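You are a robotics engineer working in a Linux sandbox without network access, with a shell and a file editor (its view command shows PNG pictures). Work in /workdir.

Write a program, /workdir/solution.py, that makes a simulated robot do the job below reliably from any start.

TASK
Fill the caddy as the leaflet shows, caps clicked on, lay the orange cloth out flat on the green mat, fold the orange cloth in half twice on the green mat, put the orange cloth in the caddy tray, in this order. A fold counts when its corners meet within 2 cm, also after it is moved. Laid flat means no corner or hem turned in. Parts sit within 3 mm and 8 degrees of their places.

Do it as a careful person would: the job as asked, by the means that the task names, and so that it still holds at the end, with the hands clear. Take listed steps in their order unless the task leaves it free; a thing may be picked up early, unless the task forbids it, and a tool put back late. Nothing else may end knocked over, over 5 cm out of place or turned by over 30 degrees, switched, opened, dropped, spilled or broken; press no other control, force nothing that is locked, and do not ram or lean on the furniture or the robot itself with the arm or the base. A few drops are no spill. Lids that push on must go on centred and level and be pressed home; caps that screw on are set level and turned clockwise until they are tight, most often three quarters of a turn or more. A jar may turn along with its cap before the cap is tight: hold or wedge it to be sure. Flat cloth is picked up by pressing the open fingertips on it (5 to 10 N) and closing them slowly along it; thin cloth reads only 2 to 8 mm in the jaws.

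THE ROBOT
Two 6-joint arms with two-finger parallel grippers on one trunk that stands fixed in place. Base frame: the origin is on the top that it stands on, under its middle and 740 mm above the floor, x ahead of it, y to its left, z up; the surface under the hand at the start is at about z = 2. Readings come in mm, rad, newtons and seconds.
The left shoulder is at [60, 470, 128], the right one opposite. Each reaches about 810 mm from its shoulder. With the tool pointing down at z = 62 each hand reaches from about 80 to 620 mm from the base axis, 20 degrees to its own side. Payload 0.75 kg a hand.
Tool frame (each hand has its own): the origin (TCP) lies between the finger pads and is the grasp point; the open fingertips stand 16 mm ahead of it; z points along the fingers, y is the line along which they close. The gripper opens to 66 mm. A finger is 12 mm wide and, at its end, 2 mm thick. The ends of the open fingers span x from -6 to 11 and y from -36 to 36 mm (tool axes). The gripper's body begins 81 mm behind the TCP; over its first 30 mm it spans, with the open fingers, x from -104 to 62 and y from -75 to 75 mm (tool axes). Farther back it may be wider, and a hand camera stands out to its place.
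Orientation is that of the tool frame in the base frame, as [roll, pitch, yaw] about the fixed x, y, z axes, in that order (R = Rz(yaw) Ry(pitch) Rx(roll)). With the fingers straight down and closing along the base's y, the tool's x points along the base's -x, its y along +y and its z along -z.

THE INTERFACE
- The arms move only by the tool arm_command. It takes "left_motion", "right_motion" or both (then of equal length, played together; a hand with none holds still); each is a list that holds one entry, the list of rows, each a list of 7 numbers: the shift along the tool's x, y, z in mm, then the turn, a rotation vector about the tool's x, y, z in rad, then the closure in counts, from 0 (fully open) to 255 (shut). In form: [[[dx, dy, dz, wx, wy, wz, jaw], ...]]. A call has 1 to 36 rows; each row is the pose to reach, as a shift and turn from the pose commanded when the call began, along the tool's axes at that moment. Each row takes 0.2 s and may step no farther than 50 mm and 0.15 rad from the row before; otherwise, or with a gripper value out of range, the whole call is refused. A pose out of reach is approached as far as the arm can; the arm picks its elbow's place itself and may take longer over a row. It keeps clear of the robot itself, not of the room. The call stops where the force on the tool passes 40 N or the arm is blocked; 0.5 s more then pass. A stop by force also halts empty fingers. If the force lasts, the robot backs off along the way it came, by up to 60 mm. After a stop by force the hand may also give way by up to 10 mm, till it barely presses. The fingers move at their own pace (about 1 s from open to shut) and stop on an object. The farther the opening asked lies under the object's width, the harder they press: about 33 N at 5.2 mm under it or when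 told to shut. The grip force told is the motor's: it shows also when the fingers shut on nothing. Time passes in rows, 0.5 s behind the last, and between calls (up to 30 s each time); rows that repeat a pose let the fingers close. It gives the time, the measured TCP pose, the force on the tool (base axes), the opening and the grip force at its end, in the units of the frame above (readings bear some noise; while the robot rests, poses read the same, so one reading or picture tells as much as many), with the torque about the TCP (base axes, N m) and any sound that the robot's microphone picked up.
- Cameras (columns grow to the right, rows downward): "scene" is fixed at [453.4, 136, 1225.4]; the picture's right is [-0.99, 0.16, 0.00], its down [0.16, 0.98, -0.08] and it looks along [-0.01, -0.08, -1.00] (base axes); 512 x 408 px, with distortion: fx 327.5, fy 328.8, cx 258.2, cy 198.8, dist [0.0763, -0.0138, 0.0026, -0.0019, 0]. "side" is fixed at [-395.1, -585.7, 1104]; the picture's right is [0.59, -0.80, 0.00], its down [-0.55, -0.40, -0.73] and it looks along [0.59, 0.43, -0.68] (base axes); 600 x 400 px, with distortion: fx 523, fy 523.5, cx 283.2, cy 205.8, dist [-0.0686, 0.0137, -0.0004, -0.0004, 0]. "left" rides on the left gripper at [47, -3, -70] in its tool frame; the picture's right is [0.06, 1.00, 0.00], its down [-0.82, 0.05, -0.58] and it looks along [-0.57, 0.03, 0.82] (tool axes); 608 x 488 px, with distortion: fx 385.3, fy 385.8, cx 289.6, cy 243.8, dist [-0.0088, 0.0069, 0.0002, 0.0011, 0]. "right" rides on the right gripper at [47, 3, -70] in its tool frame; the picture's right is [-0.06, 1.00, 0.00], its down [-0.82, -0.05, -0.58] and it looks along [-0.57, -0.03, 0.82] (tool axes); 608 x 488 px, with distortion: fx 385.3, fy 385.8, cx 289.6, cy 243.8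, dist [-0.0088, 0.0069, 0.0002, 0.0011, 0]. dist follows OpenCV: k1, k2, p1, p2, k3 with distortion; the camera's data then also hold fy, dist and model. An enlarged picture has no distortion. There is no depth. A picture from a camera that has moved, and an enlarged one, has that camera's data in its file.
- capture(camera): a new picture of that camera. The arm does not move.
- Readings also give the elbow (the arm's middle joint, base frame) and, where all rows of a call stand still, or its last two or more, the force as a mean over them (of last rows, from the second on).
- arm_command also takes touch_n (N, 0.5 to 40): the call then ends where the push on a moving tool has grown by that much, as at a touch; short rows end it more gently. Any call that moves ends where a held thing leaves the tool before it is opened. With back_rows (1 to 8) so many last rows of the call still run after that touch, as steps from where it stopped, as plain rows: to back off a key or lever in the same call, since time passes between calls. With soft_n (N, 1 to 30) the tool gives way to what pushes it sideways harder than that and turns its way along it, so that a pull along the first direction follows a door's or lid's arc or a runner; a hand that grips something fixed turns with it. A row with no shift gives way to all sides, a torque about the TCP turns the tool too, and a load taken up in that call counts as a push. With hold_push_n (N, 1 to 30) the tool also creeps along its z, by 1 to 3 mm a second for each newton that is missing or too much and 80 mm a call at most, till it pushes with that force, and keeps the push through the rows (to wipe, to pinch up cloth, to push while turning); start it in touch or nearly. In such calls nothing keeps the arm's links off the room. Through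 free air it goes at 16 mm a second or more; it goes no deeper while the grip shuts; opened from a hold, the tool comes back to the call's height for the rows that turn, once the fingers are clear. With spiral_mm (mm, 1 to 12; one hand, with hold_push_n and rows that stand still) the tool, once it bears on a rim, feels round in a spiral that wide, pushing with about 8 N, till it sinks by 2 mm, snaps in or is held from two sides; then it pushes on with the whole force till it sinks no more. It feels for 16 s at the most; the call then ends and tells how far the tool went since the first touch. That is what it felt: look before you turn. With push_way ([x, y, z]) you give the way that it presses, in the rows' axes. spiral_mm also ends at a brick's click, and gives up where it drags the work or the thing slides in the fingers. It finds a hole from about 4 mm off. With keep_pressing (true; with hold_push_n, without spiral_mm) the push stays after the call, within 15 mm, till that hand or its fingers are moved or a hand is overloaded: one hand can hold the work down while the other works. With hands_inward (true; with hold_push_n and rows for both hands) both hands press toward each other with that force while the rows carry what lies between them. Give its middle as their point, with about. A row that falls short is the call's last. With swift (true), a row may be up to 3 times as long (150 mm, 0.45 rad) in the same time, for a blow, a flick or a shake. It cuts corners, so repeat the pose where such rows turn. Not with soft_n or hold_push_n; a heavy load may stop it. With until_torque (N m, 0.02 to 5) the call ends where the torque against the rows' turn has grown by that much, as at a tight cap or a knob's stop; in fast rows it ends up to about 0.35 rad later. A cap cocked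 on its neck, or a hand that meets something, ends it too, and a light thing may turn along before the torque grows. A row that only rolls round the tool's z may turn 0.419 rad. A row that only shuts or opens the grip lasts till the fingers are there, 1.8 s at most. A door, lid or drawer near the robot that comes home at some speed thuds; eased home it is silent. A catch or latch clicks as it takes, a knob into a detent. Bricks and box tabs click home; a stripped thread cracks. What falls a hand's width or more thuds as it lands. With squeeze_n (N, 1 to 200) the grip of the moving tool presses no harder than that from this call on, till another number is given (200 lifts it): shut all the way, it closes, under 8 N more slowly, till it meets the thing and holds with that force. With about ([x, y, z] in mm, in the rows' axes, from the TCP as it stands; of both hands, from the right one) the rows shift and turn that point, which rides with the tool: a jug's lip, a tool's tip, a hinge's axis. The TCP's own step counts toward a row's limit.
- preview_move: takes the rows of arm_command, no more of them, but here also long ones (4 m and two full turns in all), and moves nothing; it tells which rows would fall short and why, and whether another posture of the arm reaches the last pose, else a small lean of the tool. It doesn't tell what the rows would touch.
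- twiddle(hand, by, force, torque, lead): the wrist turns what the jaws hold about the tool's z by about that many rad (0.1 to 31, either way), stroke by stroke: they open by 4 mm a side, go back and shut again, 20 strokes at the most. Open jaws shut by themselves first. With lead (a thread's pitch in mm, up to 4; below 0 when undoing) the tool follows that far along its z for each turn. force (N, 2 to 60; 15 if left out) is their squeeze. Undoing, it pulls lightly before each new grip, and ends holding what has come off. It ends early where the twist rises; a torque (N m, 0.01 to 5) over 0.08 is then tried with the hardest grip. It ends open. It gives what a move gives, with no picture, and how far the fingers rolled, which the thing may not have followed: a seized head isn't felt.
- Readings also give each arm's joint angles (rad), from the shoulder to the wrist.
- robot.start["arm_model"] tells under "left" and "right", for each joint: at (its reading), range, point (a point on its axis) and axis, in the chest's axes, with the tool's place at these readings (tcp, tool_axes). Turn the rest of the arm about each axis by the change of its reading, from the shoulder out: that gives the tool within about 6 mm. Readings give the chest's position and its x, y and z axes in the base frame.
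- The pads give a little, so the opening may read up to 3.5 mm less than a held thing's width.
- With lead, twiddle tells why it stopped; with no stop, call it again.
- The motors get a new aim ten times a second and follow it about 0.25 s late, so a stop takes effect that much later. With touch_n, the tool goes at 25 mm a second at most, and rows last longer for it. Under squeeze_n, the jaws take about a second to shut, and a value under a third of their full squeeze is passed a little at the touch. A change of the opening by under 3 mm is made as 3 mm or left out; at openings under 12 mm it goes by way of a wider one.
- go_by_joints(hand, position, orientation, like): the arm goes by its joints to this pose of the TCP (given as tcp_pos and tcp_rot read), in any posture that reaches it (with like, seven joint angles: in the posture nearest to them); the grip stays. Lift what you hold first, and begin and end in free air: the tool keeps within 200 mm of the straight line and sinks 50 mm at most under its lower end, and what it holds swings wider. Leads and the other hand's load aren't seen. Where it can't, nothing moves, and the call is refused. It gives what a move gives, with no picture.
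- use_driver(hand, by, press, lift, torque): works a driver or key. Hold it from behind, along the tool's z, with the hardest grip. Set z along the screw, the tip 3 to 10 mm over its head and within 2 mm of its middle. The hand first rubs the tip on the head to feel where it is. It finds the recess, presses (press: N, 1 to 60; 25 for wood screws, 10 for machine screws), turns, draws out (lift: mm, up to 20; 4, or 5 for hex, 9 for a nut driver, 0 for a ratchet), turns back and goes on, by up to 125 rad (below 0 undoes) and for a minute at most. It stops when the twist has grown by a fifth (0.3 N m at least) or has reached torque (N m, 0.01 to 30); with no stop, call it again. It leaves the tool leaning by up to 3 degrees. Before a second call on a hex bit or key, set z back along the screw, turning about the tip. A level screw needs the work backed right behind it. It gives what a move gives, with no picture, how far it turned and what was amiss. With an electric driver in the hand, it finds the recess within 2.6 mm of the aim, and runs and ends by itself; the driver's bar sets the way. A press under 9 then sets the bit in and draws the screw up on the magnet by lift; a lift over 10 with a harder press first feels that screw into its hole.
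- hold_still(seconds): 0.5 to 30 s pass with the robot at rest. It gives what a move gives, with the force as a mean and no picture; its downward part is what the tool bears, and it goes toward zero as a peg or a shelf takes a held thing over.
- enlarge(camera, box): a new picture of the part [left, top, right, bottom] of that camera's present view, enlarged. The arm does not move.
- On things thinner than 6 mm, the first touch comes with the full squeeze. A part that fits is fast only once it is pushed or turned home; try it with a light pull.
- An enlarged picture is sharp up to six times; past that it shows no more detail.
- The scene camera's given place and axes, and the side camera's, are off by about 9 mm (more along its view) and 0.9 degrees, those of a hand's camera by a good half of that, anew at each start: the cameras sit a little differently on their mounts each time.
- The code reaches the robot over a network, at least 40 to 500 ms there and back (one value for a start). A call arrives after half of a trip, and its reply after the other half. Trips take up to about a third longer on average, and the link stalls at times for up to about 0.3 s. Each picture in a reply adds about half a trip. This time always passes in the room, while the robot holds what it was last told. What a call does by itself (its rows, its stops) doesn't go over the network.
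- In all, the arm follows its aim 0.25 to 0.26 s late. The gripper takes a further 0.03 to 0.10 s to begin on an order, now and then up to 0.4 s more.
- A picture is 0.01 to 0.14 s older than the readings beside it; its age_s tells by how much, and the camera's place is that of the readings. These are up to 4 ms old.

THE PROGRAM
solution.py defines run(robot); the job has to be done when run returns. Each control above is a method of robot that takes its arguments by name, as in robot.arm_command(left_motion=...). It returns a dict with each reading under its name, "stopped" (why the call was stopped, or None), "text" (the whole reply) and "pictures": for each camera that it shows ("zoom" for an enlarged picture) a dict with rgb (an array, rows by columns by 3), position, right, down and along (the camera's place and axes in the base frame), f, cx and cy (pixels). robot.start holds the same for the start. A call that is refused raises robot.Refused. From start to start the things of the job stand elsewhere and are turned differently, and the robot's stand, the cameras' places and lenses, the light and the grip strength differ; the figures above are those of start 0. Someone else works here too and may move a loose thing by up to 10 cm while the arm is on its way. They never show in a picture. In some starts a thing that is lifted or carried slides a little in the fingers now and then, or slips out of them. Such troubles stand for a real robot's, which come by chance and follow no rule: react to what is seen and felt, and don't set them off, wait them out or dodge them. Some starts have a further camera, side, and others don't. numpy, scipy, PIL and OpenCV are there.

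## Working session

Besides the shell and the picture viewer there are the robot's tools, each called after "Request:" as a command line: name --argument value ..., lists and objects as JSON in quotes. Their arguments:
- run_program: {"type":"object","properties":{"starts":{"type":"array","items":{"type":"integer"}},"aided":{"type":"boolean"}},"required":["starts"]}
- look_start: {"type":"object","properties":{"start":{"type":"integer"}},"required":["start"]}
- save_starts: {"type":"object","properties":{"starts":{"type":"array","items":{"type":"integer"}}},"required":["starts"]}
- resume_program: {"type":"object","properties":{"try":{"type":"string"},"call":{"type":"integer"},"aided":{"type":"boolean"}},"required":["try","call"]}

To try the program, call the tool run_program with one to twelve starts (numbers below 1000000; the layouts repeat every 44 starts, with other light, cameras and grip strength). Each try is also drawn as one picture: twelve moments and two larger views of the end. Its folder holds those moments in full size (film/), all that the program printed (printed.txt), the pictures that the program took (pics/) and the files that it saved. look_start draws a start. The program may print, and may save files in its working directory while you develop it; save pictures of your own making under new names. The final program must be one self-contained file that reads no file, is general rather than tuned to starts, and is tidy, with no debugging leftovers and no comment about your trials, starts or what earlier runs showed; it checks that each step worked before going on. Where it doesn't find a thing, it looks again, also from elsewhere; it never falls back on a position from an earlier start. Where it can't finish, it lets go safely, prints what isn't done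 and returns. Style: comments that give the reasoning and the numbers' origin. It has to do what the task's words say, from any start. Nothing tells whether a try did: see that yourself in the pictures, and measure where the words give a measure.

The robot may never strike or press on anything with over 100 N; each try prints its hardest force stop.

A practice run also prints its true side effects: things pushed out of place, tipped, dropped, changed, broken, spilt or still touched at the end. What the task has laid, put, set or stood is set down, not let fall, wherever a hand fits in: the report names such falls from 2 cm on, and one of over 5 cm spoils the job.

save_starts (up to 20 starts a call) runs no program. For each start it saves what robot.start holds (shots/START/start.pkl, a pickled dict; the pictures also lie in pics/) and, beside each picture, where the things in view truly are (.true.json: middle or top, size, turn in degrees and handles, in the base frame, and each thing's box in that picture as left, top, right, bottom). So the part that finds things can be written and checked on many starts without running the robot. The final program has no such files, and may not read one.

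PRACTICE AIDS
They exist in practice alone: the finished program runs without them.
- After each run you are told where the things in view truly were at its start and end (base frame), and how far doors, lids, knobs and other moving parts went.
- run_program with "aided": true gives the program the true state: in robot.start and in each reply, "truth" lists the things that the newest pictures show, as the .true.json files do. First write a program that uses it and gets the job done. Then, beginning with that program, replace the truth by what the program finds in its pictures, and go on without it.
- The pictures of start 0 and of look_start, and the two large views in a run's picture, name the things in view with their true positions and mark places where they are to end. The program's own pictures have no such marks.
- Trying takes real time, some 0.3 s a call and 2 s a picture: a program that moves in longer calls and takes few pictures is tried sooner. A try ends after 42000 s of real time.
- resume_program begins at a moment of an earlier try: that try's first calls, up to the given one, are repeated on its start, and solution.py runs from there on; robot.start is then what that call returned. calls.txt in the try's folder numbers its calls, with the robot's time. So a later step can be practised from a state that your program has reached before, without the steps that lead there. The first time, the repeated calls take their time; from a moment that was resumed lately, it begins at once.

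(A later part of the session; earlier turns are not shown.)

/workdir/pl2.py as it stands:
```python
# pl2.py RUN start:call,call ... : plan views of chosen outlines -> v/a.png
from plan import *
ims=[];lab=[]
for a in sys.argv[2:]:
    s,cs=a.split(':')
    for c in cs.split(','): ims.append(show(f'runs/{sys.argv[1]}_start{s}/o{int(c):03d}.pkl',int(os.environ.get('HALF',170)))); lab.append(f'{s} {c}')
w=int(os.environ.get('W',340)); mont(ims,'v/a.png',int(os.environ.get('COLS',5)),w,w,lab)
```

View /workdir/v/a.png

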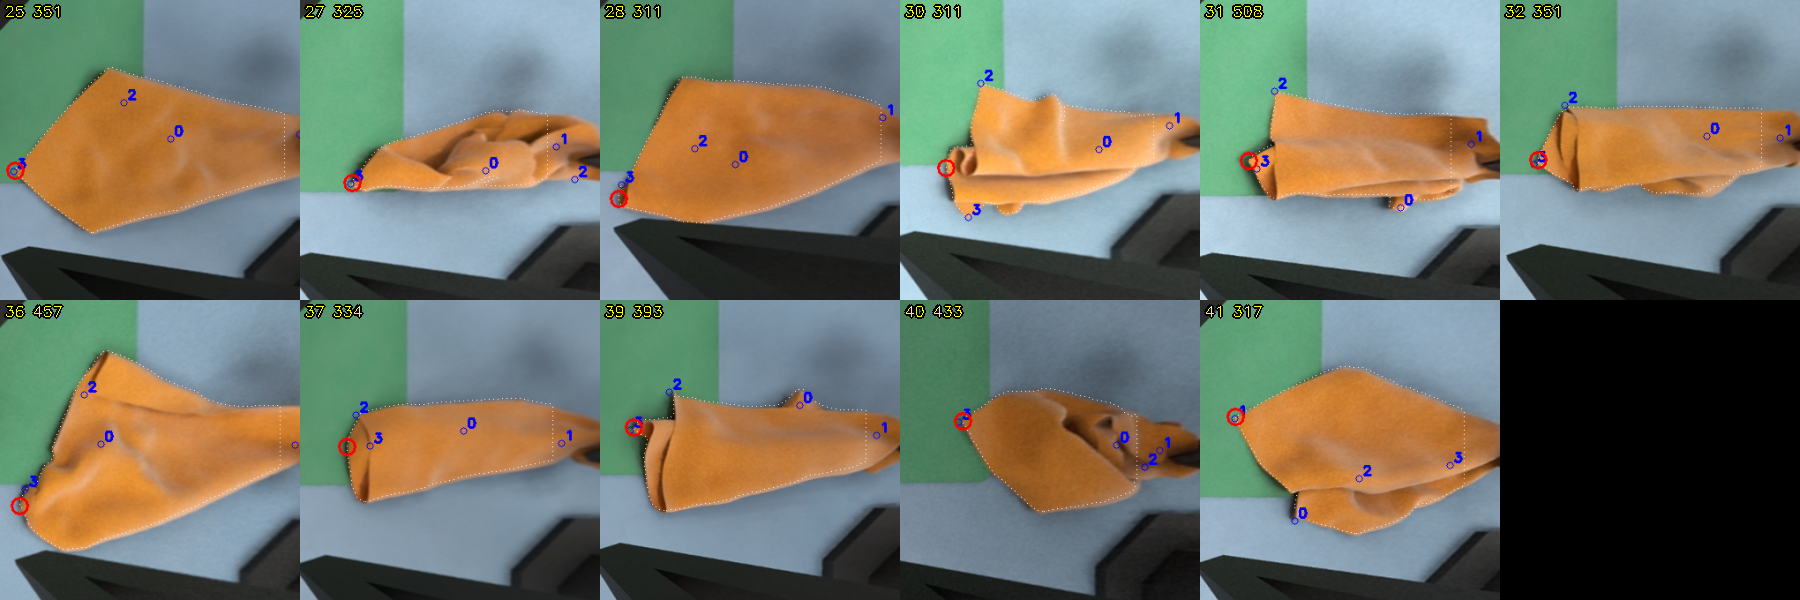

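```bash
cd /workdir; W=300 COLS=6 HALF=200 python3 pl2.py 056 $(for s in 25 27 28 30 31 32 36 37 39 40 41; do n=$(grep '|apex' runs/056_start$s/out.txt | cut -d' ' -f2 | tr -d '#' | tr '\n' ',' | sed 's/,$//'); echo -n "$s:$n "; done) 2>&1 | head; grep -h -B3 "setback a move" runs/056_start*/out.txt | cut -c1-250 | head -20
```

```text
K #526 t=848 w=4886 |far 1.5/259S c0:17/0.47| [66.0, 2.0] |[[109, -176, 4], [204, -378, 2], [278, -375, 1], [287, -197, 3]] 0.41 42.0
K #532 t=858 w=4949 |shut | [2.0, 2.0] |[[156, -193, 14], [204, -379, 2], [278, -376, 1], [288, -197, 3]] 0.39 42.0
     #538 TEXT stopped in row 1 (right hand): the held thing left the tool; the commanded pose is now the measured one
K #538 t=868 w=5025 |setback a move was stopped: stopped in row 1 (right hand): the held thing left the tool; the commanded pose is now the measured one | [2.0, 0.0] |[[154, 73, 296], [136, -64, 85], [196, 27, 1], [74, 68, 115]] 0.14 311.0
--
K #393 t=545 w=1698 |far 6.3/265T c3:5/0.00| [65.9, 2.2] |[[279, -340, 1], [246, -427, 6], [294, -192, 9], [251, -148, 5]] 0.33 41.0
K #399 t=554 w=1756 |shut | [3.3, 2.2] |[[279, -340, 1], [245, -427, 6], [283, -185, 6], [248, -165, 17]] 0.3 41.0
     #405 TEXT stopped in row 1 (right hand): the held thing left the tool; the commanded pose is now the measured one
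K #405 t=563 w=1818 |setback a move was stopped: stopped in row 1 (right hand): the held thing left the tool; the commanded pose is now the measured one | [1.9, 0.0] |[[181, -22, 65], [182, -32, 46], [163, 64, 304], [175, 66, 274]] 0.15 314.0
--
K #615 t=903 w=5178 |far 3.2/286T c3:25/0.04| [66.1, 1.7] |[[216, -240, 4], [194, -439, 11], [216, -303, 1], [257, -118, 25]] 0.53 42.0
K #623 t=915 w=5279 |shut | [1.7, 1.7] |[[215, -240, 3], [193, -440, 10], [216, -303, 2], [268, -130, 20]] 0.5 41.0
     #624 TEXT stopped in row 16 (left hand): the held thing left the tool; the commanded pose is now the measured one
K #624 t=919 w=5326 |setback a move was stopped: stopped in row 16 (left hand): the held thing left the tool; the commanded pose is now the measured one | [0.0, 1.7] |[[134, -158, 79], [135, -228, 286], [137, -157, 157], [182, -51, 36]] 0.24 321.0
```

View /workdir/v/a.png

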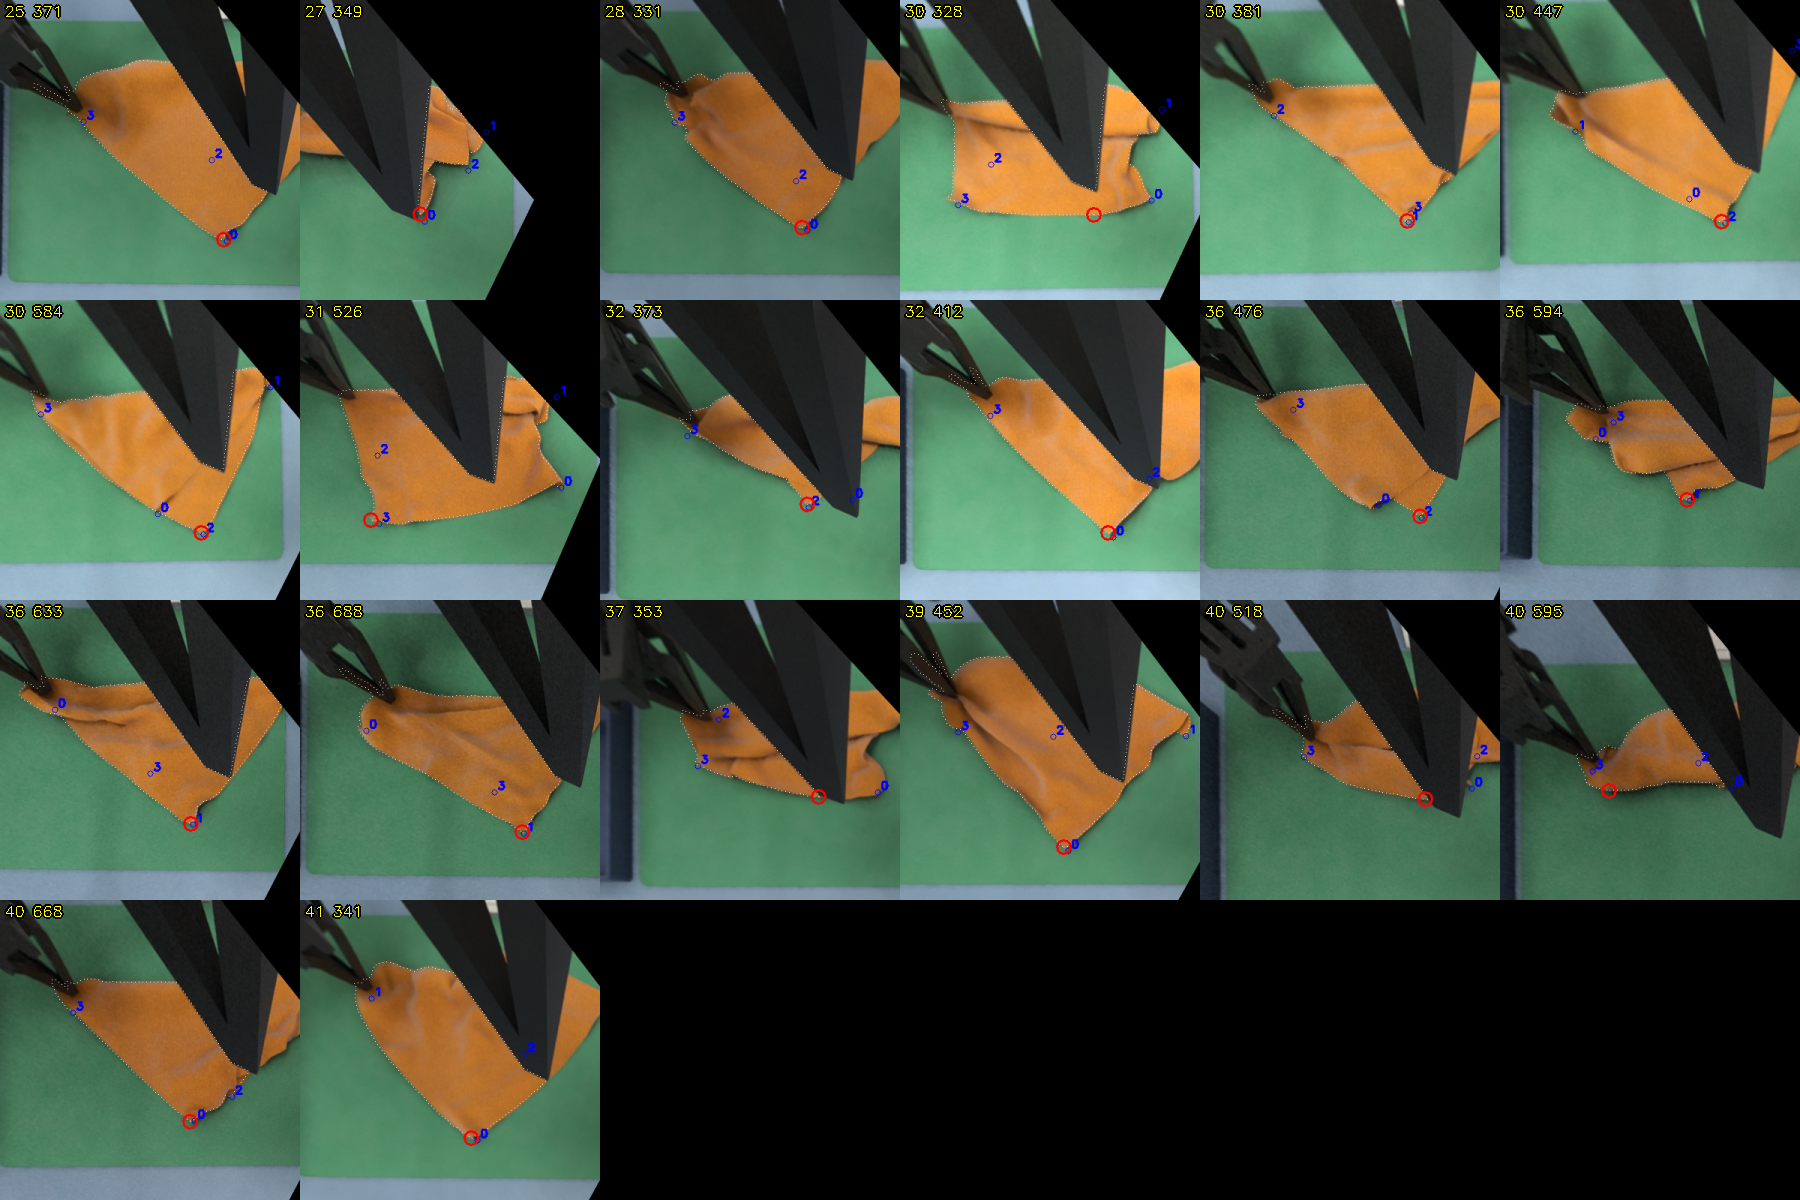

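```bash
cd /workdir; for s in 28 30 36 40 25 41; do echo -n "$s: "; grep '|smooth\||pair\||flat' runs/056_start$s/out.txt | cut -d' ' -f2 | tr -d '#' | tr '\n' ','; echo; done; grep '|square' runs/056_start28/out.txt | uniq | cut -d'|' -f1,2 | cut -c1-120; grep '|stroked' runs/056_start28/out.txt | cut -d'|' -f2
```

```text
28: 356,372,390,407,425,453,469,487,501,
30: 472,609,638,
36: 711,
40: 691,706,
25: 394,410,
41: 364,378,396,412,
K #301 t=349 w=1048 |square 0.163 sides [ 75. 158.  61. 132.] flaws [4.5 6.3 4.2 1.6] off 298 hidden 0 
K #356 t=437 w=1685 |square 0.840 sides [238. 256. 261. 239.] flaws [0.6 4.3 2.2 6.7] off 87 hidden 0 
K #372 t=460 w=1752 |square 0.957 sides [268. 272. 259. 254.] flaws [0.6 4.1 0.4 1.9] off 20 hidden 0 
K #390 t=482 w=1823 |square 0.973 sides [273. 268. 260. 274.] flaws [0.8 4.2 0.6 1.1] off 53 hidden 0 
K #407 t=509 w=1912 |square 0.984 sides [274. 257. 275. 268.] flaws [0.6 4.2 0.5 0.9] off 18 hidden 0 
K #425 t=533 w=2396 |square 0.976 sides [271. 256. 273. 275.] flaws [0.8 4.  1.3 1.2] off 41 hidden 0 
K #453 t=580 w=2661 |square 0.857 sides [234. 268. 233. 258.] flaws [0.9 5.2 0.7 5. ] off 61 hidden 0 
K #469 t=609 w=2777 |square 0.878 sides [258. 259. 240. 252.] flaws [0.6 4.7 0.6 2.7] off 44 hidden 0 
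K #487 t=637 w=2901 |square 0.903 sides [271. 257. 246. 274.] flaws [0.4 4.3 9.2 1.3] off 55 hidden 0 
K #501 t=663 w=3412 |square 0.960 sides [272. 259. 267. 261.] flaws [0.8 4.7 1.3 1.2] off 32 hidden 0 
stroked [[87.0, -2.0], [64.0, -31.0]] 
stroked [[-36.0, 24.0], [-36.0, -6.0]] 
stroked [[31.0, 17.0], [53.0, -0.0]] 
stroked [[-30.0, 17.0], [-42.0, -0.0]] 
stroked [[58.0, -12.0], [61.0, -28.0]] 
stroked [[-31.0, 36.0], [-60.0, 3.0]] 
stroked [[19.0, 33.0], [55.0, 4.0]] 
```

```bash
cd /workdir; W=300 COLS=6 HALF=190 python3 pl2.py 056 28:356,372,407,453,469,487 40:691,706 30:472,609,638 36:711 2>&1 | head
```

```text
(no output)
```

View /workdir/v/a.png

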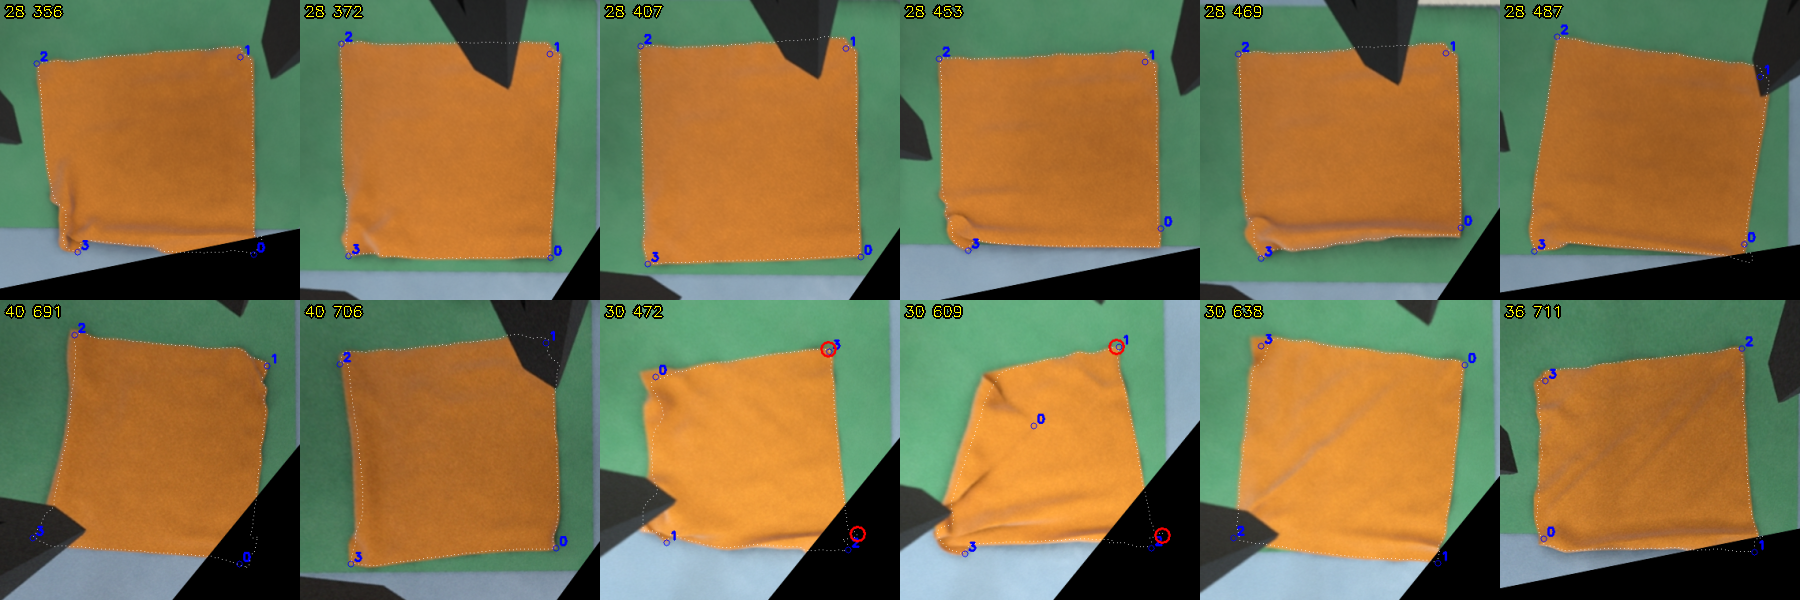

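```bash
cd /workdir; cat fw.py; python3 fw.py 053 054 055 056 | cut -c1-170 | head -50
```

```text
"""flaws per own corner over the square checks: fw.py RUNS"""
import sys,glob,re,json,numpy as np
for f in sorted(sum((glob.glob(f'/workdir/runs/{r}_*/out.txt') for r in sys.argv[1].split(',')),[])):
    out=[]; last=''
    for l in open(f):
        if not l.startswith('K '): continue
        p=l.split('|')
        if p[1].startswith('stroked'): out.append('+' if json.loads(p[1][8:])[0][0]>0 else '-')
        if p[1].startswith('pair'): out.append(' PAIR ')
        if p[1].startswith('trail'): out.append(' T'+p[1].split()[1][1]+' ')
        if p[1].startswith('flat'): out.append(' FLAT')
        m=re.match(r'square (\S+) sides \[(.*?)\] flaws \[(.*?)\]',p[1])
        if m and float(m[1])>0.8:
            C=np.array(json.loads(re.match(r'(\[\[.*\]\])',p[3])[1])); fl=np.array(m[3].split(),float)
            order=[np.argmax(C[:,:2]@w) for w in ([1,1],[1,-1],[-1,-1],[-1,1])]; own=np.zeros(4); own[order]=fl
            sides=np.linalg.norm(C-np.roll(C,1,0),axis=1)
            out.append('['+' '.join('%.0f'%v if v>1.9 else '.' for v in own)+'|%.0f]'%sides.min())
    s=''.join(out)
    if '[' in s: print(f.split('/')[-2][:3],f.split('/')[-2][9:],s)
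053 14  T1  T3  T1 [. 2 . .|217] T2  T2  T0  T3 
053 19  T1  T0 [. . . .|262]+[. . . .|267]-[. . . .|272] FLAT
053 22  T1  T1  T1  T1  T3  T1  T3  T1 [. . . .|266]+[. . . .|268]-[. . . .|274] FLAT
053 26  T1 [3 . . .|202] T3 
053 38  T1 [. . . .|266]+[. . . .|269]-[. . . .|271]+[. . . .|273] FLAT
```

```bash
cd /workdir; python3 fw.py 047,050,051,054,055,056 | sed 's/\(\[[^]]*\]\)\1/\1/g' | cut -c1-190 | head -60
```

```text
047 12  T1  PAIR  PAIR [. . . .|267]+[. . . .|270]-[. . . .|272] FLAT
047 19  T1  PAIR [. 4 . 3|255]-[. 4 . .|256]+[. 4 2 .|260]-[. 4 . .|263]+[. 5 . .|263] PAIR [. 5 . .|225]+[. 5 . .|238]-[. 5 . .|245]+[. 4 . .|245]-[. 5 . .|247] PAIR [. 5 . .|248]+[2 4 . .|
047 22  T1  PAIR  PAIR  PAIR [. 2 5 4|170] PAIR [. . 4 7|225]+[. 3 . 2|239]-[. . . 2|243]+[. . . 2|243]-[. . . 2|246] PAIR [. 2 . .|243]-[4 . . .|253]+[. 3 . .|254]-[. . . .|262]+[. 2 . .|26
050 10  T3  T1  T3  T1  PAIR  PAIR  PAIR  T3  PAIR  T1  PAIR  PAIR  PAIR  PAIR  PAIR  PAIR  T3  PAIR  PAIR [. . . .|261]+
050 22  T1  PAIR  PAIR  PAIR  PAIR  PAIR [3 . . .|259]-[. . . 4|259]+[. . . .|270]-[. . . .|268]+[. . . .|266] PAIR [. 4 . .|256]+[. 2 . .|262]-[. . . .|274] FLAT
050 38  T1  PAIR  PAIR  PAIR  PAIR  T1  PAIR  T2  PAIR  PAIR  PAIR [. . . .|239] PAIR  PAIR [2 2 . 4|236] PAIR  T2  PAIR  T0  T0  PAIR  PAIR 
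050 4  T3  T1  PAIR  PAIR [. 4 3 2|240]+[. . . .|256]-[2 . . .|255]+[3 . . .|260]-[. . . .|261] PAIR [. . . .|253]+[. . . .|263]-[. . . .|264]+[. . . .|266]-[. . . .|267] PAIR [4 . . .|261]+
050 7  T1  T3  T2  PAIR  T1  PAIR  PAIR  PAIR  PAIR [5 . . .|243]-[4 . . .|250]+[3 . . .|261]-[. . . .|268]+[. . . .|268] PAIR [. . . .|268]+[. . . .|265]-[. . . .|270]+[. . . .|270]-[. . . 
050 9  T3  T1  PAIR  PAIR  PAIR [. . . 5|234]-[. . . .|247]+[. . . 4|249]-[. . . 4|250]+[. . . 4|250] PAIR [4 2 . 4|243]+[. . . 5|244]-[. . . 4|248]+[. . . 4|251]-[. . . 5|249] PAIR [. . . 5
051 14  T1  PAIR [. . . 4|258]-[2 . . .|270]+[. . . .|273]-[. . . .|272] FLAT
051 19  T1 [. . . .|267]+[. . . .|269]-[. . . .|273] FLAT
051 2  T1  T1  T1  T1  T1  T1  T0 [. 5 . 3|225] T0  T0  T0 
051 22  T1 [. . . .|259]+[. . . .|268]-[. . . .|274] FLAT
051 38  T1  T2  T0  T0  T2  T1 [. 4 . .|236] PAIR [. 4 . .|248]+[. . . .|255]-[. 4 . .|260]+[. 2 . .|259]-[. 4 . .|258] PAIR 
051 9  T1 [3 . . 2|264]+[. . . .|267]-[. . . .|272]+[. . . .|271]-[. . . .|272] FLAT
054 1  T1 [4 . . .|263]+[. . . 3|262]-[. . . .|271] FLAT
054 10  T3  T1 [. . . .|239] PAIR [. . . .|264]+[. . . .|272] FLAT
054 14  T1 [3 . . .|263]+[. . . .|265]-[. . . .|274] FLAT
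054 2  T1  T1  T1 [. . 3 .|263]+[. . . .|268]
054 22  T1  T1 [. . . .|256]+[. . . .|264]-[. . . .|262]+[. . . .|271] FLAT
054 23  T1 [. 2 . 2|220] T0 [. 4 . .|218]+[. 2 . .|261]-[. 4 . .|260]+[. 2 . .|265]-[. 4 . .|262] PAIR [. 4 . .|262]
054 3  T1 [4 . . .|261]+[. . . .|267]-[. . . .|273]+[. . . .|273] FLAT
054 33  T1 [2 . . .|264]+[. . . .|273] FLAT
054 38  T1 [. . 4 .|263]+[. . . .|268]-[. . . .|269]+[. . . .|271] FLAT
055 1  T1 [4 . . .|261]+[. . . .|268]-[. . . .|269]+[. . . .|270] FLAT
055 10  T3  T3  T3  T2 [. . . .|249]+[. . . .|262]-[. . . .|268]
055 22  T1  T1 [2 . . 6|266]+[. . . .|269]-[. . . 3|273]+[. . . .|273]-[. . . 10|272] PAIR [. 2 . .|257]-[2 . . .|269]
055 23  T1  T0 [. . 26 4|207] PAIR [. . . .|252]-[. . . .|267]+[. . . .|270] FLAT
055 26  T1  T2  T1 [. 4 . .|248]+[. 3 . .|260]-[. 2 . .|261]+[. . . .|265]-[. . . .|267] PAIR 
055 3  T1 [. . . 2|264]+[. . . .|267]-[. . . .|272]+[. . . .|273] FLAT
055 33  T1 [. 2 . 6|249]+[. . . 6|259]-[. 2 . .|265]+[. . . 3|265]-[. . . .|272] FLAT
055 35  T1 [. 4 . .|253]+[. 4 . .|261]-[6 4 . .|257]+[. 4 . .|261]-[4 5 . .|257] PAIR [. 4 . 2|258]+[2 5 . .|263]-[. 5 . 3|261]+[. 5 . .|258]-[. 4 7 .|261] PAIR [. . . 3|269]
055 38  T1  T0 [. 5 . 2|236]+[2 3 . 3|239]-[. 4 . 4|243]+[. 2 . 4|242]-[. 4 . 3|242] T0  T0  T3 
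055 9  T1 [2 . . 2|257]+[. . . .|271]-[. . . .|273] FLAT
056 25  T1 [4 . . 5|258]+[. . . .|270]-
056 28  T1 [2 4 . 7|223]+[. 4 . .|256]-[. 4 . .|259]+[. 4 . .|260]-[. 4 . .|261] PAIR [. 5 . 5|212]+[. 5 . 3|221]-[9 4 . .|213]+[. 5 . .|255]
056 30  T1  T0  T3  PAIR  T2  T1  PAIR [. . . .|246]
056 32  T1  T1 [2 . . .|252]+
056 36  T1  T2  T2  T2  T2 [3 4 . 3|200]
056 40  T1  T1  T1  T1  T1  T1 [. . 3 .|247]+[. 3 6 .|253]
056 41  T3 [2 3 . .|264]+[. . . 2|268]-[. . . .|274]+[. . . .|275] FLAT
```

```bash
cd /workdir && ls && wc -l src/*.py && cat mk.sh && free -m
```

```text
an1.py
base.py
cache_o.pkl
cal.pkl
cal2.pkl
cl.py
col.py
cz.py
dry.py
dry2.py
dry3.py
dry4.py
dry5.py
dry6.py
dry7.py
dry8.py
e1.py
e2.py
e3.py
ed.py
f_cloth_old.py
f_cloth_v2.py
f_cloth_v3.py
f_cloth_v5.py
f_cloth_v6.py
f_cloth_v7.py
f_cloth_v8.py
fit0.py
fit1.py
fit2.py
fit3.py
fit4.py
fit5.py
fit6.py
fl.py
fq.py
fs.py
fw.py
g_fold_v2.py
g_fold_v8.py
kl.py
last.sh
lay.py
lay2.py
lay3.py
mk.sh
mont.py
off.py
pairs.py
pics
pl2.py
plan.py
pm.py
pq.py
pr2.py
prof.py
ps.py
ps2.py
pv.py
pw.py
reach.py
runs
shots
smoke.py
solution.py
src
st.py
start0
summ.py
t1.py
t10.py
t11.py
t12.py
t13.py
t14.py
t2.py
t20.py
t21.py
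t22.py
t3.py
t30.py
t31.py
t32.py
t33.py
t4.py
t40.py
t41.py
t5.py
t50.py
t51.py
t52.py
t6.py
t7.py
t8.py
t9.py
tilt.py
tips.py
v
x1.py
x10.py
x11.py
x12.py
x13.py
x14.py
x15.py
x16.py
x17.py
x18.py
x19.py
x2.py
x20.py
x21.py
x3.py
x30.py
x31.py
x32.py
x33.py
x34.py
x4.py
x40.py
x5.py
x5lib.py
x6.py
x7.py
x8.py
x9.py
   310 src/a_core.py
   347 src/b_sight.py
   288 src/c_rig.py
   315 src/d_parts.py
    76 src/dev.py
    20 src/devc.py
    34 src/devk.py
   444 src/e_caddy.py
   670 src/f_cloth.py
   258 src/g_fold.py
    68 src/h_main.py
  2830 total
#!/bin/bash
# usage: mk.sh xN.py  -> solution.py (dev build)
cat src/[a-z]_*.py src/dev.py src/devc.py src/devk.py "$@" > solution.py && python3 -c "import ast;ast.parse(open('solution.py').read())"
               total        used        free      shared  buff/cache   available
Mem:            3984         347        3300          13         578        3637
Swap:              0           0           0
```

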